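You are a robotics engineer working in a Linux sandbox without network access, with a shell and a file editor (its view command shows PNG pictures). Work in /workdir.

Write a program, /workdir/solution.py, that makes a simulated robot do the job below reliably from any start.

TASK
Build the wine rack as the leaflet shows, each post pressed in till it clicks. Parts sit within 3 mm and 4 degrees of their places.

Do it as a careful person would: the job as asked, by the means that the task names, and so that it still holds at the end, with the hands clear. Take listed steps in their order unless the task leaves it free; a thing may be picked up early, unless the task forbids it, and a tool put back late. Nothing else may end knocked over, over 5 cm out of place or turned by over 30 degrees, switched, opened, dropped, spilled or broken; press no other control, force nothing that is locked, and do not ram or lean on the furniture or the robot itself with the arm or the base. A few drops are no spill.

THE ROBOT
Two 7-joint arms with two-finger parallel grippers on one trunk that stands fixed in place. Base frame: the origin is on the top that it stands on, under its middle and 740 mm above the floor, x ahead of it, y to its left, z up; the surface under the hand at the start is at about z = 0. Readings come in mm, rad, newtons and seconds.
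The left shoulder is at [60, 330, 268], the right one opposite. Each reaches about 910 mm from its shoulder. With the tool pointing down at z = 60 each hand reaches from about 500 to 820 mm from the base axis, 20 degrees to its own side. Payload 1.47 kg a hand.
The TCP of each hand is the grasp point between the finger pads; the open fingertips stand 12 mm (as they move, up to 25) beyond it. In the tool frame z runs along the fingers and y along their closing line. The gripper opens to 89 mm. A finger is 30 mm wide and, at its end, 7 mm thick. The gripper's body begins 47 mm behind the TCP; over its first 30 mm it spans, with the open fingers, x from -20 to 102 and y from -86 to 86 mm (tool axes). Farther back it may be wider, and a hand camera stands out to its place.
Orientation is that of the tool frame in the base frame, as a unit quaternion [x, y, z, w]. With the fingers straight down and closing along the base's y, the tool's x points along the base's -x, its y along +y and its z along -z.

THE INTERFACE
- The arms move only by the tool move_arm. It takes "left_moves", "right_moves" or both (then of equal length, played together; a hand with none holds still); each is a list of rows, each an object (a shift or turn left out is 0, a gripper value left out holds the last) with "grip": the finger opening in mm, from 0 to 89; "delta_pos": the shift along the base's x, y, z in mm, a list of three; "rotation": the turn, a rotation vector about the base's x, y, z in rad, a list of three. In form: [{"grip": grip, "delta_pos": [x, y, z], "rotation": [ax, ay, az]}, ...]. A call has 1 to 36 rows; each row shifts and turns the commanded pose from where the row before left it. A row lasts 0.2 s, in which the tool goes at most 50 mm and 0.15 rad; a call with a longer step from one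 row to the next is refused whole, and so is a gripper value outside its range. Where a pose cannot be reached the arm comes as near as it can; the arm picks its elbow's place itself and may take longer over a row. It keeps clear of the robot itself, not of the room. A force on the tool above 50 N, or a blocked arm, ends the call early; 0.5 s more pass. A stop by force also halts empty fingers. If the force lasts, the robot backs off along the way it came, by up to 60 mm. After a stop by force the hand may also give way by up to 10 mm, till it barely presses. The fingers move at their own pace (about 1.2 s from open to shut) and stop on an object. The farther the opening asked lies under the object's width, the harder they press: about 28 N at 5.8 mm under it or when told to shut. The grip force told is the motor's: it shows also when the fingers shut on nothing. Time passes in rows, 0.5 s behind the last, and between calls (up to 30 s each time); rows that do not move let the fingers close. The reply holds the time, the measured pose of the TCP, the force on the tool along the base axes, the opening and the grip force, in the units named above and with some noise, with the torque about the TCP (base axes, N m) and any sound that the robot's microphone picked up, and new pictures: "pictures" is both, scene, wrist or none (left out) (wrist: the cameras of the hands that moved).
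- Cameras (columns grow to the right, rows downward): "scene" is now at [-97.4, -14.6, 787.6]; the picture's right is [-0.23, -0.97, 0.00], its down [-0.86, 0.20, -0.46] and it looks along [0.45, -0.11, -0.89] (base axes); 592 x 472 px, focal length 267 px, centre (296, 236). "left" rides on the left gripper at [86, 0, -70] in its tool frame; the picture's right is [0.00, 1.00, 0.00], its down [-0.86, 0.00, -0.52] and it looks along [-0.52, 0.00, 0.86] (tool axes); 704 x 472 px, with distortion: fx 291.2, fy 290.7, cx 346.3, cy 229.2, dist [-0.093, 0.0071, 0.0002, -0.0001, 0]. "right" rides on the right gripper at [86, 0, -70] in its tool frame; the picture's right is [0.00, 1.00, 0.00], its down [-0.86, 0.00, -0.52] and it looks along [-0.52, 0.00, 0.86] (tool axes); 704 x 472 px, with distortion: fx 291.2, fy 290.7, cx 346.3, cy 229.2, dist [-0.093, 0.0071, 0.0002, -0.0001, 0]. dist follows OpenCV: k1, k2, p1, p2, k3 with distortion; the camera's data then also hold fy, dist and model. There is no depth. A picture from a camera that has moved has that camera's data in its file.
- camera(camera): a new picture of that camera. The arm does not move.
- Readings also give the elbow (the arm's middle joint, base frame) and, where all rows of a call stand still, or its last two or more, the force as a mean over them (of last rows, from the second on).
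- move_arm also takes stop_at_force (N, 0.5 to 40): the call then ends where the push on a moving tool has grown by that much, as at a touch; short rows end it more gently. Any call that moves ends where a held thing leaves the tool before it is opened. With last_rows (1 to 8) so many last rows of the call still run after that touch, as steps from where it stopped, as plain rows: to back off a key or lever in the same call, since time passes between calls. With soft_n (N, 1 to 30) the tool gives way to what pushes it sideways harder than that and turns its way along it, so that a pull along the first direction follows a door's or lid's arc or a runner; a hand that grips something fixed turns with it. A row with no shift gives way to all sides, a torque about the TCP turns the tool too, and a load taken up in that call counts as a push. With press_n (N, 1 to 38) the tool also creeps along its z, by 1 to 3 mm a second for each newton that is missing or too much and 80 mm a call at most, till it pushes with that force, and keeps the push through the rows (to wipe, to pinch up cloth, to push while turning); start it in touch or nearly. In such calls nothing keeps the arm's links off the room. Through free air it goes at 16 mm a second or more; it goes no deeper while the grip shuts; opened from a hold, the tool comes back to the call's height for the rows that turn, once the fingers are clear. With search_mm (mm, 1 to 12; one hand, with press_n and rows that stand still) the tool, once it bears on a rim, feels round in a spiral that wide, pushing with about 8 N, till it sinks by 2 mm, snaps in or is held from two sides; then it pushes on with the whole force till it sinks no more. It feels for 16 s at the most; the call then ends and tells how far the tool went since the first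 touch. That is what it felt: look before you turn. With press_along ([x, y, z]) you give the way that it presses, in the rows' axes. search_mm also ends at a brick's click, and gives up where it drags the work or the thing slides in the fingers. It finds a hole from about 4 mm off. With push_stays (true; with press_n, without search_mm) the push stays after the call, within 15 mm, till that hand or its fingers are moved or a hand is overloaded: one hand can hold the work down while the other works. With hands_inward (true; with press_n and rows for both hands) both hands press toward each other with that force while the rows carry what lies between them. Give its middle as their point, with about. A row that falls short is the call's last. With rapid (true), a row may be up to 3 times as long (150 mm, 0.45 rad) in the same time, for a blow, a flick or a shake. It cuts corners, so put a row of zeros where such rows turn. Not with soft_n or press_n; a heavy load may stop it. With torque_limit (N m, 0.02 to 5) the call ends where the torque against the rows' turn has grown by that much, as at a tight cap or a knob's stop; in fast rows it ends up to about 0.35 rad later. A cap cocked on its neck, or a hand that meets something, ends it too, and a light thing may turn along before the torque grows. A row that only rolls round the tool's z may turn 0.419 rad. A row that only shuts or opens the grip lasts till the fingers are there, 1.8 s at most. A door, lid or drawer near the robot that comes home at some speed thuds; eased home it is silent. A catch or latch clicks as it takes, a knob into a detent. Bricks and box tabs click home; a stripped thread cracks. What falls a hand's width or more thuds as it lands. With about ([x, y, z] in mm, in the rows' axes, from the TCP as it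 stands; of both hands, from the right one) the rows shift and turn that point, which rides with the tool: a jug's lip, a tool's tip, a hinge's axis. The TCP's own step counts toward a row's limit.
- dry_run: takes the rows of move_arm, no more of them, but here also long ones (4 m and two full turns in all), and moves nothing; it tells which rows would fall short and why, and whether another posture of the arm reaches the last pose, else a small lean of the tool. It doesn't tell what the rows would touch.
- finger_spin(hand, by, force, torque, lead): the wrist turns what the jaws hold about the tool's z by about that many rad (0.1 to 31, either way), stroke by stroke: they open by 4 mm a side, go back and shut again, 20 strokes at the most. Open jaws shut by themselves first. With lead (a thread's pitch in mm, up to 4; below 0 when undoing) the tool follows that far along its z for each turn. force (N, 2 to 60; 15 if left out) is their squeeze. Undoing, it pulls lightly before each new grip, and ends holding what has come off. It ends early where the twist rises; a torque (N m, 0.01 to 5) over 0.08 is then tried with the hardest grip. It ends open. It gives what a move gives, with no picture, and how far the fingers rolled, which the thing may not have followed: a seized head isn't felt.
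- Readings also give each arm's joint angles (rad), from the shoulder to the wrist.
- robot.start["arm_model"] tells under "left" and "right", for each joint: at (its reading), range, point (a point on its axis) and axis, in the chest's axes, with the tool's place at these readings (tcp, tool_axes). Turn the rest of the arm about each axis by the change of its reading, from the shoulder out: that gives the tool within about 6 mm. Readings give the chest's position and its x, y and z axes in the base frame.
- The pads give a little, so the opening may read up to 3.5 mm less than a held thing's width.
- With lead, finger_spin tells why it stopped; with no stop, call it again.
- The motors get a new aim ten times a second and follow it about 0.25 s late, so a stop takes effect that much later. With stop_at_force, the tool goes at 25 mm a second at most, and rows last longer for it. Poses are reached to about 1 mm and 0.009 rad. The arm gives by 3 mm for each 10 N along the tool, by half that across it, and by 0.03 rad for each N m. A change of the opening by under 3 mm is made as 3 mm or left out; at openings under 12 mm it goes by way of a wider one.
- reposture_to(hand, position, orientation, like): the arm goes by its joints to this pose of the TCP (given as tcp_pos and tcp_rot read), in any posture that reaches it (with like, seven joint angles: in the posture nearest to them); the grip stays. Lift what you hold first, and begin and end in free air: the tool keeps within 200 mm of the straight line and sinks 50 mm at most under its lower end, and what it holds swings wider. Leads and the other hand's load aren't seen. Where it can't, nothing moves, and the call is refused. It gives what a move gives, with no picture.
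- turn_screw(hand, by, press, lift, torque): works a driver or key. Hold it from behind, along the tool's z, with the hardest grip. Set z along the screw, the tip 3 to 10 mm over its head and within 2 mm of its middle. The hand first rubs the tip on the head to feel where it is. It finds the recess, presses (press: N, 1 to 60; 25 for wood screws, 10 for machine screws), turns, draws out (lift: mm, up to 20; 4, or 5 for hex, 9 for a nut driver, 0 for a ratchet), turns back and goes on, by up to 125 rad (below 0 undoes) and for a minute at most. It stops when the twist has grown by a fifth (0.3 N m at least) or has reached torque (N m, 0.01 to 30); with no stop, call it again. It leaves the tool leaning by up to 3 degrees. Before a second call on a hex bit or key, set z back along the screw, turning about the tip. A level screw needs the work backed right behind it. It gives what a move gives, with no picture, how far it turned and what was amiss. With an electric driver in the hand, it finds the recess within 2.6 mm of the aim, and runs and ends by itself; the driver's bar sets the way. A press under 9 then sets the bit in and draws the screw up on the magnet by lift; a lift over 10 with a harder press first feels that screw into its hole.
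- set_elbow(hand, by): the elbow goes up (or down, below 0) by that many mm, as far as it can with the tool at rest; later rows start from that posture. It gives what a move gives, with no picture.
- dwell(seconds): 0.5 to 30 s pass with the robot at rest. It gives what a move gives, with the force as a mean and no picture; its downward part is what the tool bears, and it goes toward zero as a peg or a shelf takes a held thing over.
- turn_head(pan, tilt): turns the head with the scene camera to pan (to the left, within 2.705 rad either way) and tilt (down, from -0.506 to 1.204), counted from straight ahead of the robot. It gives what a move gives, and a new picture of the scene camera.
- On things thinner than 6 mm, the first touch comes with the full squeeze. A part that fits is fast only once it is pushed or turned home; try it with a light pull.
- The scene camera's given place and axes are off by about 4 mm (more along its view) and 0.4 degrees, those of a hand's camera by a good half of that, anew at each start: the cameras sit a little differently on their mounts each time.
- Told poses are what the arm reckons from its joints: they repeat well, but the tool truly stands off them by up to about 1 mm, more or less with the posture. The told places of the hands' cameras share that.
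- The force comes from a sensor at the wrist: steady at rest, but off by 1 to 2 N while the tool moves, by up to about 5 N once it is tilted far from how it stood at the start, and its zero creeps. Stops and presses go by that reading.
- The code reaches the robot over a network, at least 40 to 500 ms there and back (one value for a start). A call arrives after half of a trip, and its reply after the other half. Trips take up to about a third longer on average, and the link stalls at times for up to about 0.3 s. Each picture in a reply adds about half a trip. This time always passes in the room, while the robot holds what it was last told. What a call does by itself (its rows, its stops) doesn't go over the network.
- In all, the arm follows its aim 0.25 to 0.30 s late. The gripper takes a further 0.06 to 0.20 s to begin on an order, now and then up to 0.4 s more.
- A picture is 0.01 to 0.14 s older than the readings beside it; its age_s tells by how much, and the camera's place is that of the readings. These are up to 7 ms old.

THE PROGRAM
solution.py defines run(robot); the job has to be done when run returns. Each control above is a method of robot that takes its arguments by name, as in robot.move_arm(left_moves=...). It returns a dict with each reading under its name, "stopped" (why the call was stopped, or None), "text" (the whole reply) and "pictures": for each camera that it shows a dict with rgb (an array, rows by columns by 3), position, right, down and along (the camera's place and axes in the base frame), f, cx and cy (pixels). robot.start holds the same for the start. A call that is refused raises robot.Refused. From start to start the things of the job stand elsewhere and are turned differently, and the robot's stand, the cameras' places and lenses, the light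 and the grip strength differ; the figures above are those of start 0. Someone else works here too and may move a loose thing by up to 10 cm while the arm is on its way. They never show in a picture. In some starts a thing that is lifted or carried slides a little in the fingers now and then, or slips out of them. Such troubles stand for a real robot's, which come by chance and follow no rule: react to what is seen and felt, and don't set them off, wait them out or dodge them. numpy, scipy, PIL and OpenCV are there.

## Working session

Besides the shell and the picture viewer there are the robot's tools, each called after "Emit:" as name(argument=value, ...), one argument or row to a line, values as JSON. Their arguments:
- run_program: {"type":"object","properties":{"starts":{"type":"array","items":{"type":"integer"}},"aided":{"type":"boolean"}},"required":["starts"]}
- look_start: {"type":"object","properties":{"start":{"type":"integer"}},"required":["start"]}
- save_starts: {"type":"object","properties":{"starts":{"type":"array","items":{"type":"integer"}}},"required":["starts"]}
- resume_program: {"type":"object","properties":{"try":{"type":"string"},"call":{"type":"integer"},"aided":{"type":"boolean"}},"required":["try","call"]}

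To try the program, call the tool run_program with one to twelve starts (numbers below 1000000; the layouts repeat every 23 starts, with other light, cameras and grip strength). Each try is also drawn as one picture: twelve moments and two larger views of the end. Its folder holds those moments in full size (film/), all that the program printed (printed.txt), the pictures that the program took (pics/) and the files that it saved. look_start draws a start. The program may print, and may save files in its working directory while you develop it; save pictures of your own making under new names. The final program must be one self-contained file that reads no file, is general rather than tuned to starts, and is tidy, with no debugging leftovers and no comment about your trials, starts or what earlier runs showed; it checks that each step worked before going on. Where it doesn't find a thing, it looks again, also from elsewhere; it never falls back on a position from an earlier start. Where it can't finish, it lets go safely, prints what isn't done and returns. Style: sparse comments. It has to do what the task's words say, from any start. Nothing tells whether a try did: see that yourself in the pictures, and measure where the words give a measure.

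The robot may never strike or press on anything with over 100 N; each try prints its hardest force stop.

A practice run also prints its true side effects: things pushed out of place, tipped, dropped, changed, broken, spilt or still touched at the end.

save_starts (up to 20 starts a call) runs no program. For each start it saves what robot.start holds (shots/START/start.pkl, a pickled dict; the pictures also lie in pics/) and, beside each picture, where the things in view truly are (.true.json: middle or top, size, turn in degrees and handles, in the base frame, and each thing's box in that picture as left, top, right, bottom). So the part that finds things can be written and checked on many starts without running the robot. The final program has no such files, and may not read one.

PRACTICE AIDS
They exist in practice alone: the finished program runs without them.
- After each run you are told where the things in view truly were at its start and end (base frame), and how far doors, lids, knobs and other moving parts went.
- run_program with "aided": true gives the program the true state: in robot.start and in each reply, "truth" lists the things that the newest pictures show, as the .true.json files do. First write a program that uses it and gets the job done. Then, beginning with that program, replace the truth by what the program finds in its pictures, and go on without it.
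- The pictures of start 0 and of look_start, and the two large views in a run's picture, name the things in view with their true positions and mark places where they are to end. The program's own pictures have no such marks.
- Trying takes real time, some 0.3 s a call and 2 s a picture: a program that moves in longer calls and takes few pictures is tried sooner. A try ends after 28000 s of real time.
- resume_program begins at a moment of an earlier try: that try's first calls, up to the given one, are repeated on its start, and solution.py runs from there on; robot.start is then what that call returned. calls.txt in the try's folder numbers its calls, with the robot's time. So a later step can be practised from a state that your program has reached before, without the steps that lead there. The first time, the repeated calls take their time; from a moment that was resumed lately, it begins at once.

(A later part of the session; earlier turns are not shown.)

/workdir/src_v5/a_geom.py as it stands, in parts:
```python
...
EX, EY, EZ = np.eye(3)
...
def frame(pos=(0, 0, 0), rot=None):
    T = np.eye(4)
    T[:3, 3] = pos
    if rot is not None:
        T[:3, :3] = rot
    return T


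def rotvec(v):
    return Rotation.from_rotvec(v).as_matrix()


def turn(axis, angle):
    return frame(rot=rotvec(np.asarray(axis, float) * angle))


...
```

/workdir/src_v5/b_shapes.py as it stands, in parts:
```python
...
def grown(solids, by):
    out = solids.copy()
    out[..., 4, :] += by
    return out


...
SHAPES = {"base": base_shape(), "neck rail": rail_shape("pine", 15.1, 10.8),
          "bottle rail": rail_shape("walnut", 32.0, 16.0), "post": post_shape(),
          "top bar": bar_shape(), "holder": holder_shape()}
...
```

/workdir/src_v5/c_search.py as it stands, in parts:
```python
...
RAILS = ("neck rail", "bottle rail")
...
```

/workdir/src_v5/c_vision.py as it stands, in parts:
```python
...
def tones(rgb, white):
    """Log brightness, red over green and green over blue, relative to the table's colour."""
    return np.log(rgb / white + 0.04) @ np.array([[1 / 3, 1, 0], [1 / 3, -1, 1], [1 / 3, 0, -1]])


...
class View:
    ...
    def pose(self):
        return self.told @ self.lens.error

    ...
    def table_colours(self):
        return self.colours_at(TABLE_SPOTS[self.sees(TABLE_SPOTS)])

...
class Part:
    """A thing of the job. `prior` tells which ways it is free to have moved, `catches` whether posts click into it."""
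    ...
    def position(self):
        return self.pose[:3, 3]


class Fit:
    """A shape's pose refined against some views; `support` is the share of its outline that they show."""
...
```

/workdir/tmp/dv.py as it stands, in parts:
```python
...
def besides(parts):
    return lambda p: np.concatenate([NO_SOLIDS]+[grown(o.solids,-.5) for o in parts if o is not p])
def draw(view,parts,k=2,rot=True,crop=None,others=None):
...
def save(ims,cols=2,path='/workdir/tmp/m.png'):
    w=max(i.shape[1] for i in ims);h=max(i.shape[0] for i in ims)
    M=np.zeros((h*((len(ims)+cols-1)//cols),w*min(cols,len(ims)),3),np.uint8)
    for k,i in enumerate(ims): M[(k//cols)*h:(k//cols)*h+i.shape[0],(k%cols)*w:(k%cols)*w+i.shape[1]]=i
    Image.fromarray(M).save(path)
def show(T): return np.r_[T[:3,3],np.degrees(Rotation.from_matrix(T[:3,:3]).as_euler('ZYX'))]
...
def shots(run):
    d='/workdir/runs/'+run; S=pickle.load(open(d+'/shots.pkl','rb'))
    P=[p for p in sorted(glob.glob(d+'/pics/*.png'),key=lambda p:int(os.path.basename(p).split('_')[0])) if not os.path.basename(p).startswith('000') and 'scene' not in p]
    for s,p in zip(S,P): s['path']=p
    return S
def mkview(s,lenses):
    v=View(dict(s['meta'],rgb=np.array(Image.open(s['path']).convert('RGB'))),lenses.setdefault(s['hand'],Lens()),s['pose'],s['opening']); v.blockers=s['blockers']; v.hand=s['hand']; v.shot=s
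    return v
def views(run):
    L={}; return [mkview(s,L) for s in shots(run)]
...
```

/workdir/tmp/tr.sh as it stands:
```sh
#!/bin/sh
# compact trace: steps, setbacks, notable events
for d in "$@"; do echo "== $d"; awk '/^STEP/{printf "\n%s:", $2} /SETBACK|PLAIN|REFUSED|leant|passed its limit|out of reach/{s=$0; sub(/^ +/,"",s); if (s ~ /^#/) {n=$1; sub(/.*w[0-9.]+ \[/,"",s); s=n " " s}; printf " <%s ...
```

```bash
cd /workdir && cat src/z_dev.py tmp/x_drop.py tmp/dv.py tmp/vs.py; sed -n 1,273p src/b_shapes.py | grep -n "def \|^[A-Z_]* =" 
```

```text
import pickle, time  # DEV
np.set_printoptions(precision=2, suppress=True, linewidth=200)  # DEV
SHOTS, CALLS, T0, TRACE = [], [0], time.time(), open("trace.txt", "w")  # DEV


def trace(control, arguments, reply):  # DEV
    CALLS[0] += 1  # DEV
    h = arguments.get("hand") or ("left" if "left_moves" in arguments else "right")  # DEV
    rows = arguments.get(h + "_moves", [])  # DEV
    opts = {k: v for k, v in arguments.items() if k not in ("hand", "position", "orientation", "like", "left_moves", "right_moves")}  # DEV
    extra = [l for l in reply["text"].split("\n") if not l.startswith(("left_", "right_", "chest", "head", "clock", "left joints", "right joints"))]  # DEV
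    what = "rep dq %.2f" % np.abs(np.array(arguments["like"]) - reply[h + "_joint angles"]).max() if "like" in arguments else "%d rows %s %s" % (len(rows), np.round(np.sum([r.get("delta_pos", [0, 0, 0]) for r in rows], 0), 1), rows[0].get("grip", "") if rows else "")  # DEV
    TRACE.write("   #%d t=%.0f/%.0f %s %s %s -> %s F%s w%.1f %s" % (CALLS[0], reply["clock"], time.time() - T0, h, what, opts or "", reply[h + "_tcp_pos"], reply[h + "_force"], reply[h + "_gripper_width"], extra or "") + "\n"); TRACE.flush()  # DEV


def keep_picture(rig, arm, picture, view, reply):  # DEV
    CALLS[0] += 1  # DEV
    meta = {k: v for k, v in picture.items() if k != "rgb"}  # DEV
    view.number = CALLS[0]  # DEV
    SHOTS.append(dict(n=CALLS[0], truth=reply.get("truth"), hand=arm.name, meta=meta, pose=arm.pose, opening=arm.opening, blockers=view.blockers, error=arm.lens.error, parts=[(p.kind, p.pose, p is arm.held) for p in rig.parts]))  # DEV
    pickle.dump(SHOTS, open("shots.pkl", "wb"))  # DEV


def show(T):  # DEV
    return np.r_[T[:3, 3], np.degrees(Rotation.from_matrix(T[:3, :3]).as_euler("ZYX"))]  # DEV


def report(*words):  # DEV
    TRACE.write(" ".join(str(round(w, 2) if isinstance(w, float) else w) for w in words) + "\n"); TRACE.flush()  # DEV
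from i_build import *  # DEV


class Dropper(Builder):
    def __init__(self, robot):
        super().__init__(robot)
        self.dice = np.random.default_rng(int(abs(sum(robot.start["pictures"]["scene"]["position"])) * 1000))
        d = self.dice
        self.todo = {int(d.choice([1, 2, 7, 8, 7, 8, 9, 11])), int(d.choice([13, 14, 13, 14, 15]))}
        report("DROPS", self.todo)

    def put_in(self, hold, number):
        if number in self.todo:
            self.todo.remove(number)
            arm = hold.arm
            self.travel(arm, hold.posture)
            local = self.steps[number][1][:3, 3]
            off = EX * np.sign(local[0]) if arm.held.kind == "top bar" else EY * np.sign(local[1])
            goal = shifted(arm.pose, self.rack[0].pose[:3, :3] @ off * self.dice.uniform(36, 50))
            self.move(arm, goal)
            self.move(arm, shifted(goal, -70 * EZ))
            report("DROP", number, arm.held.kind, show(inverse(self.rack[0].pose) @ arm.held.pose))
            self.grip(arm, 50)
            self.grip(arm, 0)
        super().put_in(hold, number)


def run(robot):
    Dropper(robot).build()
import sys; sys.path.insert(0,'/workdir/src')
from c_search import *
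import c_search
import pickle,json,time
from PIL import Image
np.set_printoptions(precision=2,suppress=True,linewidth=160)
def tcp(r,h): return frame(r[h+'_tcp_pos'],Rotation.from_quat(r[h+'_tcp_rot']).as_matrix())
def truth(s):
    th={}
    for c in ['scene','left','right']:
        for t in json.load(open(f'/workdir/shots/{s%23}/pics/000_{c}.true.json'))['things']: th[(t['name'],tuple(t['centre']))]=t
    parts=[]
    for t in th.values():
        k={'wine rack base':'base','rack post':'post'}.get(t['name'],t['name']); yaw=np.radians(t['yaw'])
        R=rotvec(EZ*yaw)
        if k=='top bar': R=R@rotvec(EZ*np.pi/2)@rotvec(EX*np.radians(t['tilt']))
        p=Part(k,frame(t['centre'],R)); p.tilt=t['tilt']
        if k!='post': parts.append(p)
    ps=np.array([t['centre'] for t in th.values() if t['name']=='rack post']); x0=ps[:,0].min()
    for y,yaw in ((ps[:,1].max(),0),(ps[:,1].min(),np.pi)):
        parts.append(Part('holder',frame([x0+97.5,y,9],rotvec(EZ*yaw))))
        for i in range(4): parts.append(Part('post',frame([x0+65*i,y,51])))
    return parts
def besides(parts):
    return lambda p: np.concatenate([NO_SOLIDS]+[grown(o.solids,-.5) for o in parts if o is not p])
def draw(view,parts,k=2,rot=True,crop=None,others=None):
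    im=cv2.resize(np.clip(view.image,0,255).astype(np.uint8),None,fx=k,fy=k,interpolation=cv2.INTER_CUBIC)
    for p in parts:
        m=Matches(view,p.shape,p.pose,besides(others or parts)(p),1.0)
        if not len(m.points): continue
        r=m.linearise(p.pose)[0]
        for u,e,w in zip(view.project(apply(p.pose,m.points)),r,m.weights):
            c=(0,255,0) if (abs(e)<.6 and w>.1) else (0,100,255) if (abs(e)<1.2 and w>.1) else (255,0,0)
            x,y=np.round((u+.5)*k-.5).astype(int); im[y:y+1+(k>2),x:x+1+(k>2)]=c
            if k<=2: cv2.circle(im,(int(x),int(y)),1,c,-1)
    if rot: im=im[::-1,::-1]
    if crop: im=im[crop[1]*k:crop[3]*k,crop[0]*k:crop[2]*k]
    return np.ascontiguousarray(im)
def save(ims,cols=2,path='/workdir/tmp/m.png'):
    w=max(i.shape[1] for i in ims);h=max(i.shape[0] for i in ims)
    M=np.zeros((h*((len(ims)+cols-1)//cols),w*min(cols,len(ims)),3),np.uint8)
    for k,i in enumerate(ims): M[(k//cols)*h:(k//cols)*h+i.shape[0],(k%cols)*w:(k%cols)*w+i.shape[1]]=i
    Image.fromarray(M).save(path)
def show(T): return np.r_[T[:3,3],np.degrees(Rotation.from_matrix(T[:3,:3]).as_euler('ZYX'))]
import glob,os
def shots(run):
    d='/workdir/runs/'+run; S=pickle.load(open(d+'/shots.pkl','rb'))
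    P=[p for p in sorted(glob.glob(d+'/pics/*.png'),key=lambda p:int(os.path.basename(p).split('_')[0])) if not os.path.basename(p).startswith('000') and 'scene' not in p]
    for s,p in zip(S,P): s['path']=p
    return S
def mkview(s,lenses):
    v=View(dict(s['meta'],rgb=np.array(Image.open(s['path']).convert('RGB'))),lenses.setdefault(s['hand'],Lens()),s['pose'],s['opening']); v.blockers=s['blockers']; v.hand=s['hand']; v.shot=s
    return v
def views(run):
    L={}; return [mkview(s,L) for s in shots(run)]
VERB=[True]
c_search.show=show; c_search.report=lambda *a:VERB[0] and print(*[round(x,2) if isinstance(x,float) else x for x in a])
from dv import *
def shotview(run,n):
    S=shots(run); s=min(S,key=lambda s:abs(s['n']-n)); v=mkview(s,{}); v.lens.error=s['error']; return v,s
if __name__=='__main__':
    run=sys.argv[1]; ims=[]; k=float(os.environ.get('K',1))
    for n in sys.argv[2:]:
        v,s=shotview(run,int(n)); P=[Part(k_,p) for k_,p,h in s['parts']]; print(s['n'],s['path'],show(s['pose']))
        im=draw(v,P,k=2,rot=False) if not os.environ.get('RAW') else cv2.resize(np.array(Image.open(s['path']).convert('RGB')),None,fx=2,fy=2,interpolation=cv2.INTER_CUBIC)
        ims.append(cv2.resize(im,None,fx=k/2,fy=k/2,interpolation=cv2.INTER_AREA))
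    save(ims,2 if k<=1.2 else 1)
9:TIER = RAIL_HEIGHT + POST_BODY
10:HOLDER_SOCKETS = (-97.5, -32.5, 32.5, 97.5)
11:SIGNS = (-1, 1)
14:def box(centre, half, rot=np.eye(3), round_=False):
19:def span(x, y, z):
24:def placed(T, solids):
32:def grown(solids, by):
38:def lowest(solids):
42:def highest(solids):
49:    def __init__(self, colour):
53:    def edge(self, points, tangents, face_a, face_b, weight):
57:    def line(self, a, b, face_a, face_b, weight=1.0, step=5.0):
63:    def ring(self, centre, radius, up, outward, weight=1.0, count=16):
68:    def rod(self, x, y, z, radius, weight=1.0, step=3.0):
72:    def peg(self, x, y, foot, up, radius):
76:    def slab(self, x, y, z, weight=1.0, step=5.0, skip=()):
88:    def paint(self, xs, ys, zs, normal):
91:    def finish(self):
101:def base_shape():
110:def rail_shape(colour, notch, depth, middle=47.0):
138:def post_shape():
150:def bar_shape():
161:def holder_shape():
171:def leaflet_shape():
181:LEAFLET = leaflet_shape()
182:SHAPES = {"base": base_shape(), "neck rail": rail_shape("pine", 15.1, 10.8),
187:def joined(shapes, poses):
202:def fingertip(opening):
207:def gripper_solids(opening):
231:def extent(solids):
235:def nearest_in(solids, points):
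242:def gaps(a, b):
255:def clearance(movers, others, cap=30.0):
265:def slab_below(height):
269:def sunk(shape, pose, others):
```

```bash
cd /workdir; f=runs/028_start136/trace.txt; grep -n "identify\|SETBACK\|STEP\|pick\|confirm bottle\|DROP\|in hand" $f | cut -c1-250 | awk '/DROP [0-9]/{c++} c>=2' | head -60
```

```text
597:DROP 14 bottle rail [ -0.13 114.35 265.55 179.58  -0.14   0.03]
600:SETBACK the bottle rail slipped out of the right hand
609:   identify bottle rail [ 258.82 -101.31   28.75 -126.51    9.88   -0.79] [ 269.07  -85.44   18.   -126.8     0.   -180.  ] [0.47 0.51 0.35 0.35 0.41 0.32 0.31 0.28 0.41 0.3  0.3  0.29] [0.44 0.57 0.6 ] 4 0.78
610:STEP 14 bottle rail call 421
611:  pick left [ 269.07  -85.44   18.   -126.8     0.   -180.  ] grasp [-90.  -0. -13.   0.   0. 180.] 35.0 3.39
619:    confirm bottle rail [ 275.17  -76.26   17.99 -126.84   -0.   -180.  ] [ 6.1   9.18 -0.  ] 0.88 0.88 178.0
621:    confirm bottle rail [ 274.74  -76.14   17.99 -126.78   -0.   -180.  ] [-0.43  0.12 -0.  ] 0.72 0.72 117.0
626:    in hand [-0.18  0.7  -0.12  0.18  0.05  0.01] 0.77 [ 0.18  0.66 -0.72  0.29 -0.33  0.05] 0.79 72.0
631:    in hand [-0.15  0.72 -0.18  0.17  0.07  0.01] 0.75 [ 0.34  0.65 -0.97  0.31 -0.52  0.02] 0.81 70.0
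642:    in hand [-0.44 -0.48 -0.04  0.08 -0.   -0.  ] 0.23 [ 10.28   0.52 -10.63   0.04  -1.82   0.02] 0.42 74.0
643:SETBACK the bottle rail can't be made out in the hand
650:STEP 14 bottle rail call 458
651:  pick right [220.14  30.64  19.66 -89.84  -0.05  -0.24] grasp [25.  0. 13.  0. -0.  0.] 44.0 0.59
655:    confirm bottle rail [220.56  30.32  19.7  -89.96   0.39  -0.32] [ 0.42 -0.32  0.03] 0.52 0.52 157.0
657:    confirm bottle rail [220.85  33.9   29.07 -89.71   4.33   3.16] [0.29 3.58 9.38] 0.51 0.51 141.0
663:    in hand [-0.03  0.64  0.01  0.23  0.01 -0.  ] 0.35 [-8.3   0.92 -5.43  0.16 -3.53  0.08] 0.49 67.0
667:    in hand [-0.17  0.07 -0.01 -0.03  0.    0.01] 0.42 [-14.64   0.1   -3.2   -0.01  -0.61  -0.07] 0.45 80.0
675:    in hand [ 0.05 -0.03 -0.01  0.    0.    0.01] 0.44 [-11.75  -0.03  -1.94  -0.12  -0.47   0.  ] 0.48 77.0
683:SETBACK the right arm fell short
685:STEP 14 bottle rail call 483
688:    in hand [-0.13 -0.02 -0.02 -0.01  0.    0.  ] 0.43 [-14.7    0.04  -3.42   0.04   0.08  -0.04] 0.47 78.0
693:    in hand [ 0.02 -0.05 -0.02  0.   -0.    0.01] 0.4 [ 5.71  0.72 -7.92 -0.49 -4.53  0.15] 0.49 63.0
702:SETBACK the right arm fell short
704:STEP 14 bottle rail call 493
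707:    in hand [ 0.01 -0.39  0.01  0.12 -0.01 -0.01] 0.35 [ 3.99  0.1  -5.87 -0.32 -6.58 -0.01] 0.45 61.0
713:    in hand [ 0.12 -0.15  0.01  0.08 -0.   -0.01] 0.26 [ 6.01 -0.57  8.72  0.42  1.31 -0.12] 0.46 66.0
726:SETBACK the bottle rail didn't go in
728:SETBACK there is no place to put the bottle rail down
730:STEP 14 bottle rail call 505
733:    in hand [ 0.23 -0.2   0.    0.06 -0.   -0.  ] 0.42 [-2.17  0.15 -5.69 -0.18 -3.54  0.03] 0.47 65.0
738:    in hand [ 0.31 -0.19 -0.01  0.09  0.   -0.01] 0.37 [ 4.25  0.05 -2.19  0.01 -0.92  0.03] 0.47 64.0
747:SETBACK the right arm fell short
749:SETBACK there is no place to put the bottle rail down
750:SETBACK there is no place to put the bottle rail down
751:SETBACK there is no place to put the bottle rail down
```

```bash
cd /workdir && sed -n 611,657p runs/028_start136/trace.txt | cut -c1-200; sed -n 101,160p src/b_shapes.py
```

```text
  pick left [ 269.07  -85.44   18.   -126.8     0.   -180.  ] grasp [-90.  -0. -13.   0.   0. 180.] 35.0 3.39
   #422 t=656/768 right rep dq 0.02  -> [358.4, -647.6, 351.5] F[0.1, 0.3, -0.1] w88.8 
   #423 t=658/769 left 1 rows [0 0 0] 35.0  -> [357.0, 648.2, 351.6] F[0.4, 0.4, -0.3] w34.8 
   #424 t=660/770 left rep dq 0.15  -> [519.7, 221.6, 342.3] F[0.6, -0.2, -0.2] w34.8 
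   #425 t=662/771 left rep dq 0.08  -> [216.6, -156.7, 301.4] F[0.3, -0.1, -0.1] w34.8 
   #426 t=664/772 left rep dq 0.10  -> [215.4, -157.6, 221.0] F[0.1, -0.2, 0.0] w34.8 
   #427 t=665/773 left rep dq 0.12  -> [214.5, -157.1, 141.1] F[0.3, 0.0, 0.0] w34.8 
   #428 t=666/773 left 1 rows [ 0.2 -0.1 -0. ]   -> [214.7, -157.2, 141.6] F[0.3, -0.1, 0.0] w34.8 
    confirm bottle rail [ 275.17  -76.26   17.99 -126.84   -0.   -180.  ] [ 6.1   9.18 -0.  ] 0.88 0.88 178.0
   #430 t=667/776 left 3 rows [  6.2   9.1 -70.8]   -> [221.4, -148.3, 70.0] F[0.4, -0.5, 0.4] w34.8 
    confirm bottle rail [ 274.74  -76.14   17.99 -126.78   -0.   -180.  ] [-0.43  0.12 -0.  ] 0.72 0.72 117.0
   #432 t=670/778 left 4 rows [ -0.4   0.1 -39.3]  {'stop_at_force': 6} -> [220.5, -148.5, 30.8] F[0.2, -0.1, 0.0] w34.8 
   #433 t=671/779 left 1 rows [0 0 0] 0.0  -> [220.5, -148.5, 31.1] F[0.2, -0.2, 0.0] w21.9 
   #434 t=672/781 left 3 rows [ 0.1  0.  20. ]   -> [220.3, -148.7, 51.0] F[0.2, 0.1, -1.2] w21.9 
   #435 t=674/783 left 4 rows [ 0.1  0.1 90. ]   -> [220.6, -148.2, 141.1] F[0.2, 0.0, -0.7] w21.9 
    in hand [-0.18  0.7  -0.12  0.18  0.05  0.01] 0.77 [ 0.18  0.66 -0.72  0.29 -0.33  0.05] 0.79 72.0
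   #437 t=679/793 left rep dq 0.07  -> [92.7, -35.4, 214.3] F[0.2, -0.2, -1.3] w21.9 
   #438 t=681/796 left rep dq 0.06  -> [212.5, 134.7, 193.0] F[-0.1, 0.4, -1.8] w21.9 
   #439 t=683/800 left rep dq 0.02  -> [313.5, 365.5, 232.3] F[0.5, 1.7, -4.2] w21.9 
   #440 t=685/803 left 3 rows [ -8.2 -69.    7.7]   -> [305.6, 297.0, 240.0] F[0.6, 1.9, -4.2] w21.9 
    in hand [-0.15  0.72 -0.18  0.17  0.07  0.01] 0.75 [ 0.34  0.65 -0.97  0.31 -0.52  0.02] 0.81 70.0
   #442 t=688/807 right 1 rows [0 0 0] 44.0  -> [357.9, -648.6, 351.3] F[0.3, 0.5, -0.4] w44.1 
   #443 t=689/809 right rep dq 0.06  -> [357.9, -648.5, 431.1] F[0.3, 0.3, -0.2] w44.1 
   #444 t=691/812 right rep dq 0.03  -> [602.6, -137.9, 407.8] F[0.5, -0.1, -0.3] w44.1 
   #445 t=694/816 right rep dq 0.05  -> [370.3, 197.9, 299.6] F[0.4, 0.0, -0.1] w44.1 
   #446 t=695/818 right 1 rows [ 3.  20.1 -2.6]   -> [373.3, 218.3, 297.3] F[0.2, 0.1, -0.1] w44.1 
   #447 t=698/821 right 5 rows [ 5.9 49.3 -5.6]  {'stop_at_force': 6} -> [379.0, 267.3, 291.8] F[0.3, -0.3, 0.0] w44.1 
   #448 t=700/823 right 1 rows [0 0 0] 0.0  -> [379.2, 267.6, 292.5] F[-1.1, 0.4, 1.9] w21.9 
   #449 t=701/825 left 1 rows [0 0 0] 44.0  -> [306.7, 296.7, 239.5] F[0.5, 1.9, -3.2] w43.5 
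   #450 t=703/827 left 4 rows [ 8.3 69.1 -7.9]   -> [314.2, 366.2, 231.7] F[0.5, 1.7, -3.2] w43.5 
   #451 t=705/830 left rep dq 0.05  -> [356.7, 648.7, 352.2] F[-0.2, 0.3, -0.1] w43.5 
    in hand [-0.44 -0.48 -0.04  0.08 -0.   -0.  ] 0.23 [ 10.28   0.52 -10.63   0.04  -1.82   0.02] 0.42 74.0
SETBACK the bottle rail can't be made out in the hand
   #453 t=707/834 right 4 rows [ 63.8 -18.5  44.6]   -> [443.1, 248.9, 335.8] F[0.3, 0.0, -1.3] w21.9 
   #454 t=714/843 right rep dq 0.02  -> [220.5, 28.9, 141.6] F[0.1, 0.6, -1.2] w21.9 
   #455 t=716/845 right 4 rows [ -0.2   0.1 -95.2]   -> [219.4, 29.4, 45.5] F[-0.1, 0.5, -0.8] w21.9 
   #456 t=718/847 right 12 rows [  0.2  -0.  -34.9]  {'stop_at_force': 4} -> [220.2, 29.9, 32.7] F[0.0, 0.2, 0.8] w21.9 ["stopped in row 7 (right hand): the force on the tool changed by as much as was
   #457 t=719/848 right 1 rows [0 0 0] 44.0  -> [220.2, 29.9, 32.6] F[0.0, 0.4, -0.1] w43.5 
   #458 t=720/849 right 3 rows [ 0.4  0.  89.9]   -> [219.6, 28.8, 122.2] F[0.0, 0.5, -0.4] w43.5 
STEP 14 bottle rail call 458
  pick right [220.14  30.64  19.66 -89.84  -0.05  -0.24] grasp [25.  0. 13.  0. -0.  0.] 44.0 0.59
   #459 t=721/850 right 1 rows [0 0 0] 44.0  -> [219.8, 29.3, 122.1] F[0.3, 0.6, -0.2] w43.5 
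   #460 t=722/851 right rep dq 0.03  -> [220.8, 6.4, 143.0] F[0.2, 0.5, -0.2] w43.5 
   #461 t=723/851 right 1 rows [-0.  -0.2 -0.1]   -> [220.6, 6.1, 142.5] F[0.2, 0.6, -0.3] w43.5 
    confirm bottle rail [220.56  30.32  19.7  -89.96   0.39  -0.32] [ 0.42 -0.32  0.03] 0.52 0.52 157.0
   #463 t=725/854 right 3 rows [  0.1  -0.5 -71.4]   -> [220.6, 4.5, 70.7] F[0.1, 0.5, -0.1] w43.5 
    confirm bottle rail [220.85  33.9   29.07 -89.71   4.33   3.16] [0.29 3.58 9.38] 0.51 0.51 141.0
def base_shape():
    shape = Shape("base")
    shape.slab((-134.6, 134.6), (-87.6, 87.6), (-17.6, 3.2), 0.5, 7.0)
    for sx, sy in itertools.product(SIGNS, SIGNS):
        shape.peg(sx * PEG_X, sy * PEG_Y, 4, 1, THIN_PEG)
    shape.paint(np.linspace(-125, 125, 9), np.linspace(-78, 78, 6), [4], EZ)
    return shape.finish()


def rail_shape(colour, notch, depth, middle=47.0):
    shape, top, side = Shape(colour), RAIL_HEIGHT / 2, WIDTH / 2
    shape.slab((-125, 125), (-side, side), (-top, top), skip=[(0, 1)])
    shape.solids = [span((-125, 125), (-side, side), (-top, top - depth))]
    inner, outer = middle - notch, middle + notch
    for x in ((-125, -outer), (-inner, inner), (outer, 125)):
        shape.solids.append(span(x, (-side, side), (top - depth - 2, top)))
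        for s in SIGNS:
            shape.line([x[0], s * side, top], [x[1], s * side, top], s * EY, EZ)
    radius = (notch ** 2 + depth ** 2) / (2 * depth)
    opening = math.asin(notch / radius)
    angle = np.linspace(-0.85, 0.85, round(notch / 2))[:, None] * opening
    inward = -np.sin(angle) * EX + np.cos(angle) * EZ
    for s, t in itertools.product(SIGNS, SIGNS):
        x = s * middle + t * notch
        wall = -t * math.sin(opening) * EX + math.cos(opening) * EZ
        shape.line([x, -side, top], [x, side, top], wall, EZ, step=2.5)
        centre = np.array([s * middle, t * side, top - depth + radius])
        shape.edge(centre - radius * inward, np.cross(inward, EY), t * EY, inward, 1.0)
        shape.ring([s * PEG_X, 0, t * top], HOLE_R, t, -1, 1.5, 20)
    xs = np.linspace(-120, 120, 25)
    shape.paint([-120, -95, -85, -8, 0, 8, 85, 95, 120], [-5, 5], [top], EZ)
    shape.paint(xs[np.abs(np.abs(xs) - PEG_X) > 8], [0], [-top], -EZ)
    for s in SIGNS:
        shape.paint(xs, [s * side], [-4], s * EY)
    return shape.finish()


def post_shape():
    shape = Shape("black")
    shape.rod(0, 0, (-POST_BODY / 2, POST_BODY / 2), WIDTH / 2 - 0.2)
    for s in SIGNS:
        shape.ring([0, 0, s * (POST_BODY / 2 - 0.4)], WIDTH / 2 - 0.3, s, 1, 1.0, 24)
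        shape.peg(0, 0, s * POST_BODY / 2, s, THIN_PEG if s > 0 else THICK_PEG)
    for angle in np.arange(8) * np.pi / 4:
        out = np.array([math.cos(angle), math.sin(angle), 0])
        shape.paint([out[0] * 10], [out[1] * 10], np.linspace(-26, 26, 7), out)
    return shape.finish()


def bar_shape():
    shape, side = Shape("red"), WIDTH / 2
    shape.slab((-79.6, 79.6), (-side + 0.4, side - 0.4), (-1.4, 15.4), step=4.0)
    xs = np.linspace(-50, 50, 11)
    for s in SIGNS:
        shape.peg(s * PEG_Y, 0, -2, -1, THICK_PEG)
        shape.paint(xs, [s * side], [7], s * EY)
        shape.paint(xs, [-5, 5], [7 + 9 * s], s * EZ)
    return shape.finish()
```

```bash
cd /workdir/tmp && K=1 python vs.py 028_start136 429 436 452 462
```

```text
429 /workdir/runs/028_start136/pics/474_left.png [ 214.7  -157.2   141.6  -126.77   -0.15 -179.95]
436 /workdir/runs/028_start136/pics/481_left.png [ 220.6  -148.2   141.1  -126.66    0.   -180.  ]
452 /workdir/runs/028_start136/pics/498_right.png [379.2  267.7  291.3  177.26  33.22  97.56]
462 /workdir/runs/028_start136/pics/508_right.png [ 220.6     6.1   142.5    90.16    0.16 -179.84]
```

View /workdir/tmp/m.png

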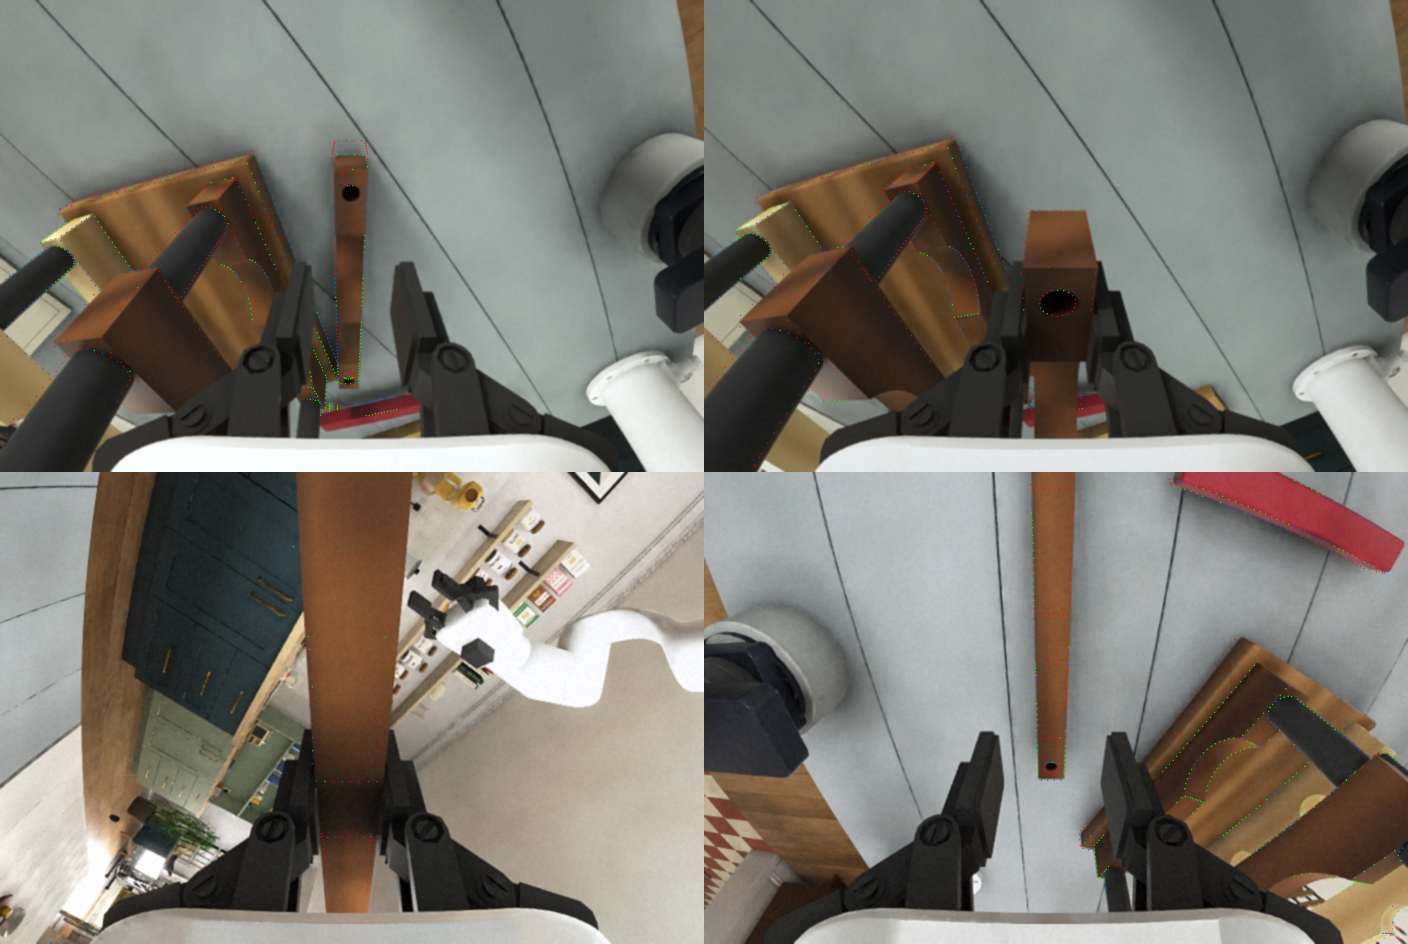

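```bash
cd /workdir/tmp && sed -n 598,610p ../runs/028_start136/trace.txt | cut -c1-170; cat > q5.py <<'E'
from dv import *
S=shots('028_start136')
def V(lo,hi):
    out=[]
    for s in S:
        if lo<=s['n']<=hi:
            v=mkview(s,{}); v.lens.error=s['error']; out.append(v)
    allv=views('028_start136')[:12]
    return out
def learn(vs):
    for v in vs:
        c=v.table_colours()
        for tol in (.15,.05,.02):
            t=tones(c,np.median(c,0)); c=c[(np.abs(t[:,1:])<tol).all(1)]
        v.lens.white=np.median(c,0)
vs=V(405,421); learn(vs); print([v.shot['n'] for v in vs])
P=[Part(k,p) for k,p,h in [s for s in S if s['n']==429][0]['parts']]
others=np.concatenate([grown(p.solids,-.5) for p in P if not (p.kind=='bottle rail' and abs(p.position[0]-270)<10 and p.position[2]<25)])
sh=SHAPES['bottle rail']
true=frame([275,-76.2,18],rotvec(EZ*np.radians(-126.8)))
for name,vv in (('search',vs),('hover',V(429,429)),('close',V(431,431)),('flat',V(462,462))):
  base=true if name!='flat' else frame([220.56,30.32,18],rotvec(EZ*np.radians(-89.96)))
  for a in (0,np.pi):
    f=Fit(sh,base@turn(EX,a),vv,others); print(name,round(a),show(f.pose),round(f.support,2),f.seen,round((f.support-.5)*f.seen))
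save([draw(v,[Part('bottle rail',true)],k=1,rot=False,others=P[:0]) for v in vs],2)
E
python q5.py
```

```text
   #409 t=624/736 right 1 rows [0 0 0] 50.0  -> [285.6, -87.9, 296.2] F[0.1, 0.4, 0.0] w49.5 ['heard: thud']
   #410 t=626/737 right 1 rows [0 0 0] 0.0  -> [285.6, -87.9, 296.1] F[-0.1, 0.3, 0.0] w0.0 
SETBACK the bottle rail slipped out of the right hand
   #411 t=627/738 right 4 rows [ 0.5 -0.2 79.8]   -> [286.1, -88.7, 376.6] F[-0.3, 0.7, -0.1] w0.0 
   #412 t=629/739 right 1 rows [0 0 0] 89.0  -> [286.0, -88.7, 376.7] F[-0.1, 0.4, -0.2] w88.8 
   #413 t=632/741 right rep dq 0.02  -> [346.3, -116.8, 278.4] F[-0.1, 0.3, -0.2] w88.8 
   #415 t=635/743 right rep dq 0.02  -> [380.8, -140.7, 335.9] F[0.1, 0.4, -0.2] w88.8 
   #416 t=638/745 right rep dq 0.05  -> [406.5, -174.2, 391.9] F[-0.1, 0.4, -0.2] w88.8 
   #418 t=640/747 right rep dq 0.00  -> [428.5, -151.0, 391.8] F[0.1, 0.5, -0.2] w88.8 
   #420 t=643/750 right rep dq 0.02  -> [406.8, -97.2, 391.3] F[0.1, 0.3, -0.2] w88.8 
    rack [-0.46 -0.26  1.43] 0.07 0.78 4695.0
   identify bottle rail [ 258.82 -101.31   28.75 -126.51    9.88   -0.79] [ 269.07  -85.44   18.   -126.8     0.   -180.  ] [0.47 0.51 0.35 0.35 0.41 0.32 0.31 0.28 0.41 
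STEP 14 bottle rail call 421
[414, 417, 419, 421]
search 0 [ 275.49  -76.77   18.   -126.82   -0.     -0.  ] 0.84 537.0 184
search 3 [ 275.49  -76.78   18.   -126.82    0.    180.  ] 0.75 440.0 109
hover 0 [ 275.18  -76.28   18.   -126.84   -0.      0.  ] 0.91 210.0 87
hover 3 [ 275.17  -76.26   18.   -126.84   -0.   -180.  ] 0.88 178.0 67
close 0 [ 274.86  -76.26   18.   -126.87    0.      0.  ] 0.88 148.0 56
close 3 [ 274.79  -76.18   18.   -126.82    0.   -180.  ] 0.71 119.0 25
flat 0 [220.68  29.45  18.   -89.98   0.     0.  ] 0.49 157.0 -2
flat 3 [220.67  29.68  18.   -89.99   0.   180.  ] 0.83 113.0 38
```

View /workdir/tmp/m.png

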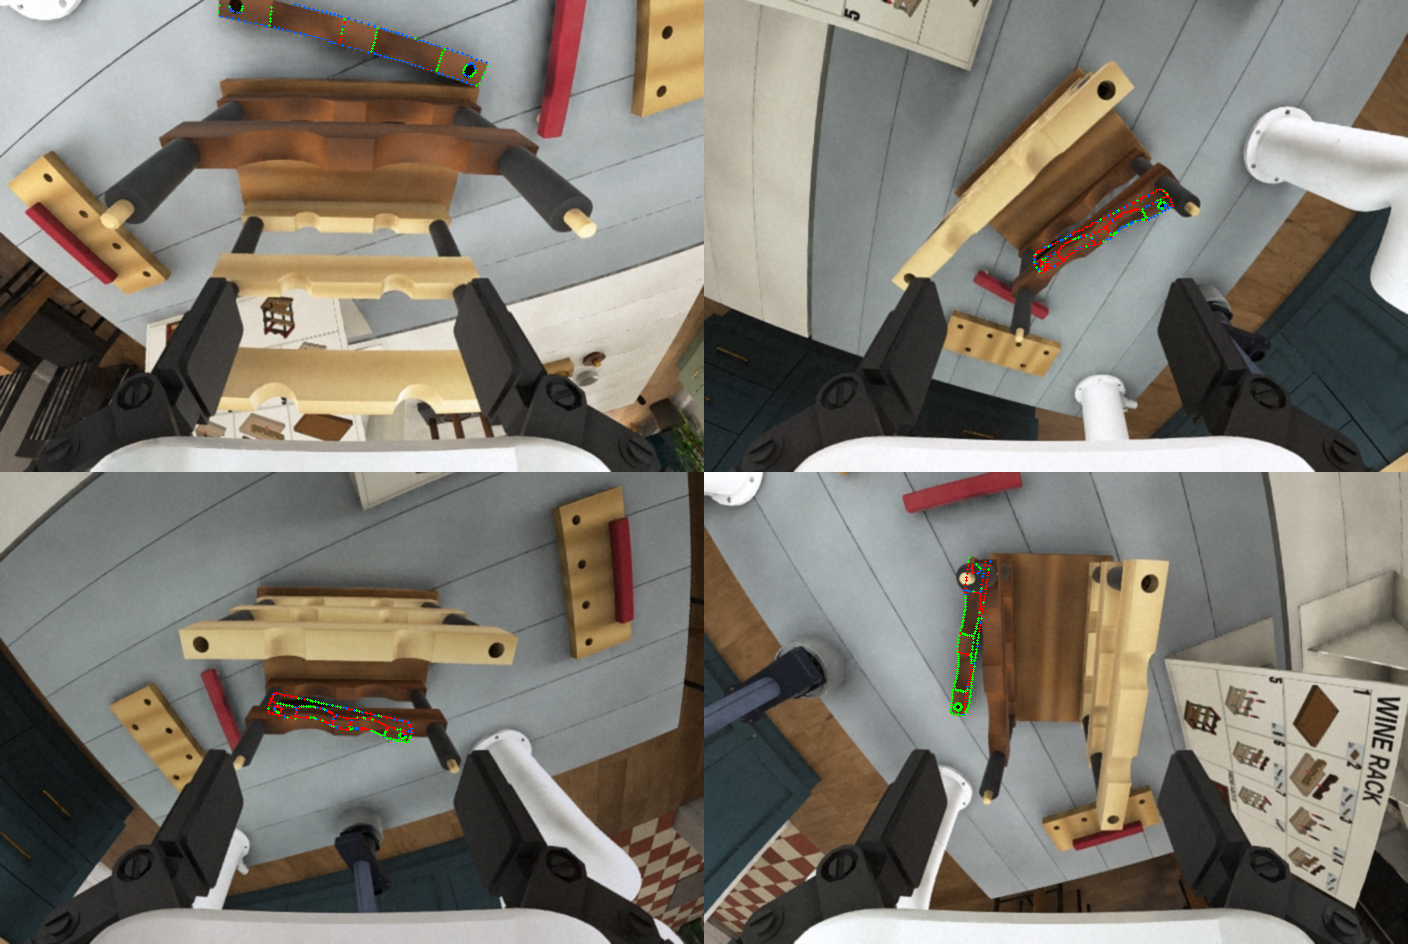

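```bash
cd /workdir/tmp && ls ../runs | grep "^023\|^021" | tr '\n' ' '; nproc; cat > q6.py <<'E'
from dv import *
from multiprocessing import Pool
def job(run):
    S=shots(run); out=[]
    for s in S[12:]:
        P=[Part(k,p) for k,p,h in s['parts']]; held=[h for k,p,h in s['parts']]
        if any(held): continue
        base=[p for p in P if p.kind=='base']
        if not base: continue
        v=None
        for p in P:
            if p.kind in RAILS and p.position[2]<25 and np.linalg.norm(p.position-s['pose'][:3,3])<220:
                if v is None: v=mkview(s,{}); v.lens.error=s['error']
                o=besides(P)(p)
                a=Fit(p.shape,p.pose,[v],o); 
                if a.seen<40: continue
                b=Fit(p.shape,a.pose@turn(EX,np.pi),[v],o)
                out.append((run,s['n'],p.kind,a.support,b.support,a.seen,b.seen,np.linalg.norm(p.position-s['pose'][:3,3])))
    return out
if __name__=='__main__':
    runs=[os.path.basename(r) for r in sorted(glob.glob('/workdir/runs/02[13]_*'))]
    R=sum(Pool(4).map(job,runs),[])
    A=np.array([r[3:] for r in R]); d=A[:,1]-A[:,0]
    print(len(R),np.percentile(d,[1,25,50,75,95,99,100]))
    for k in np.argsort(-d)[:12]: print(R[k][:3],A[k])
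E
timeout 560 python q6.py
```

```text
021_start72 021_start75 021_start77 021_start79 021_start80 021_start83 021_start84 021_start86 021_start88 021_start89 021_start90 021_start91 023_start100 023_start104 023_start105 023_start109 023_start110 023_start93 023_start95 023_start99 2
736 [-0.65 -0.25 -0.13 -0.06  0.01  0.05  0.45]
('023_start93', 89, 'bottle rail') [  0.41   0.86 169.   133.   132.84]
('023_start104', 210, 'bottle rail') [  0.13   0.33 167.5  125.5   51.59]
('023_start99', 43, 'neck rail') [  0.12   0.24 148.   117.5   51.4 ]
('021_start72', 45, 'neck rail') [  0.71   0.8  147.   111.    58.55]
('021_start72', 43, 'neck rail') [  0.82   0.89 151.   115.   125.15]
('021_start84', 172, 'neck rail') [  0.88   0.95 161.   133.   126.06]
('021_start88', 310, 'neck rail') [  0.88   0.94 169.5  131.5  122.39]
('021_start91', 301, 'neck rail') [  0.88   0.94 180.5  144.5  123.3 ]
('021_start83', 91, 'bottle rail') [  0.83   0.89 132.5  102.5  196.63]
('021_start75', 310, 'neck rail') [  0.86   0.91 172.5  136.5  123.09]
('021_start90', 315, 'neck rail') [  0.78   0.82 152.   119.    51.27]
('023_start104', 466, 'neck rail') [  0.87   0.92 161.   133.   125.65]
```

```bash
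cd /workdir/tmp && sh tr.sh 023_start93 | cut -c1-900; grep -n "#8[0-9] \|#9[0-9] \|confirm bottle\|identify" ../runs/023_start93/trace.txt | awk -F: '$1>100 && $1<230' | cut -c1-200 | head -30; K=1 python vs.py 023_start93 89 91
```

```text
== 023_start93
 | 1: r | 2: r <SETBACK the bottle rail slipped out of the right hand> | 2: l <SETBACK the fingers met something at the bottle rail> | 2: r <SETBACK a bottle rail is not where it was> | 2: r | 3: l | 4: l | 5: l | 6: l | 7: l | 8: l | 9: r | 10: r | 11: r | 12: l | 13: l | 14: l search | 15: l search thumb thumb | 16: r thumb thumb
101:   #80 t=136/202 left rep dq 0.03  -> [220.0, 43.1, 391.6] F[-0.4, 0.0, -0.1] w88.9 
102:   #82 t=139/205 left rep dq 0.05  -> [278.0, 62.9, 279.5] F[-0.1, 0.2, -0.1] w88.9 
103:   #84 t=141/208 left rep dq 0.03  -> [252.9, 125.0, 279.3] F[-0.1, -0.2, -0.2] w88.9 
106:   identify bottle rail [ 241.26 -144.01    8.3    -0.13    0.11   -2.34] [ 240.98 -146.33   10.99   -0.28   -0.     90.  ] [0.49 0.34 0.51 0.81 0.5  0.48 0.83 0.52 0.47 0.43 0.46 0.29] [0.51 0.82
109:   #86 t=147/215 left 1 rows [0 0 0] 44.0  -> [252.9, 124.7, 279.4] F[0.2, -0.2, -0.2] w43.6 
110:   #87 t=149/216 left rep dq 0.00  -> [296.7, -183.3, 148.3] F[-0.1, 0.2, -0.3] w43.6 
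111:   #88 t=150/217 left 1 rows [ 0.2  0.2 -0.1]   -> [297.2, -182.7, 148.5] F[-0.3, 0.0, 0.0] w43.6 
112:    confirm bottle rail [ 272.58 -186.86   18.01    2.17    0.      0.  ] [ 0.25 -4.65 -0.  ] 0.95 0.95 169.0
113:    confirm bottle rail [ 329.22 -254.99   18.      5.32   -0.     -0.  ] [-0.35 -0.59  0.  ] 0.95 0.95 183.5
114:    confirm bottle rail [ 241.21 -146.43   10.99   -0.04   -0.     90.  ] [ 0.23 -0.1  -0.  ] 0.91 0.91 98.0
115:   #90 t=152/219 left 4 rows [  0.3  -3.3 -78.7]   -> [297.3, -186.0, 69.3] F[-0.6, -0.6, 0.2] w43.6 
116:    confirm bottle rail [ 272.84 -186.99   18.01    2.18    0.      0.  ] [ 0.26 -0.13  0.  ] 0.91 0.91 162.0
117:    confirm bottle rail [ 329.57 -255.22   18.01    5.34   -0.     -0.  ] [ 0.35 -0.22  0.  ] 0.96 0.96 118.0
118:    confirm bottle rail [ 241.27 -146.47   10.99   -0.11   -0.     90.  ] [ 0.07 -0.04  0.  ] 0.76 0.76 131.5
119:   #92 t=154/221 left 4 rows [  0.3  -0.1 -31.4]  {'stop_at_force': 6} -> [297.8, -186.0, 44.8] F[-0.9, 0.0, 0.4] w43.6 ["stopped in row 4 (left hand): the force on the tool changed by as much as 
121:   #93 t=155/222 left 4 rows [ 0.  -0.2 80. ]   -> [297.6, -185.3, 125.4] F[0.0, -0.3, -0.2] w43.6 
122:   #94 t=158/224 left rep dq 0.04  -> [570.3, 238.3, 279.9] F[0.0, 0.0, -0.3] w43.6 
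123:   #95 t=159/225 left rep dq 0.06  -> [355.5, 647.1, 350.5] F[-0.3, -0.1, -0.2] w43.6 
124:   #96 t=161/226 right 1 rows [0 0 0] 89.0  -> [357.2, -649.7, 350.7] F[0.3, 0.8, -0.4] w88.4 
125:   #97 t=164/227 right rep dq 0.03  -> [401.4, -350.0, 367.0] F[0.0, 1.1, -0.8] w88.4 
126:   #98 t=166/228 right rep dq 0.00  -> [234.7, -171.0, 392.0] F[0.4, 0.3, -0.4] w88.4 
136:    confirm bottle rail [ 329.46 -254.43   18.      5.4    -0.     -0.  ] [-0.12  0.79 -0.  ] 0.95 0.95 931.5
137:    confirm bottle rail [ 241.7  -146.02   10.99    0.07   -0.     90.  ] [ 0.42  0.45 -0.  ] 0.83 0.83 812.0
138:   identify bottle rail [ 272.6  -186.91   17.99    2.2     4.11   -0.44] [ 272.82 -186.37   17.99    2.23   -0.     -0.  ] [0.94 0.77 0.39 0.31 0.94 0.38 0.4  0.35 0.78 0.48 0.26 0.38] [0.77 0.94
144:    confirm bottle rail [ 329.1  -255.16   18.      5.33   -0.     -0.  ] [-0.35 -0.74  0.  ] 0.94 0.94 149.0
145:    confirm bottle rail [ 241.12 -146.54   10.99    0.08   -0.     90.  ] [-0.58 -0.51  0.  ] 0.91 0.91 72.0
146:    confirm bottle rail [ 272.26 -186.9    18.      2.17    0.     -0.  ] [-0.56 -0.54  0.  ] 0.96 0.96 169.0
148:    confirm bottle rail [ 329.05 -254.96   18.01    5.38   -0.     -0.  ] [-0.06  0.2   0.  ] 0.95 0.95 103.0
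149:    confirm bottle rail [ 238.29 -145.87   10.99   -0.47   -0.     90.  ] [-2.83  0.67 -0.  ] 0.16 0.08 72.0
163:    confirm bottle rail [ 329.38 -254.32   18.      5.37   -0.     -0.  ] [ 0.33  0.64 -0.  ] 0.96 0.96 835.0
89 /workdir/runs/023_start93/pics/108_left.png [ 297.2  -182.7   148.5    -0.69    0.11  180.  ]
91 /workdir/runs/023_start93/pics/110_left.png [ 297.3  -186.     69.3     1.95   -0.23 -179.89]
```

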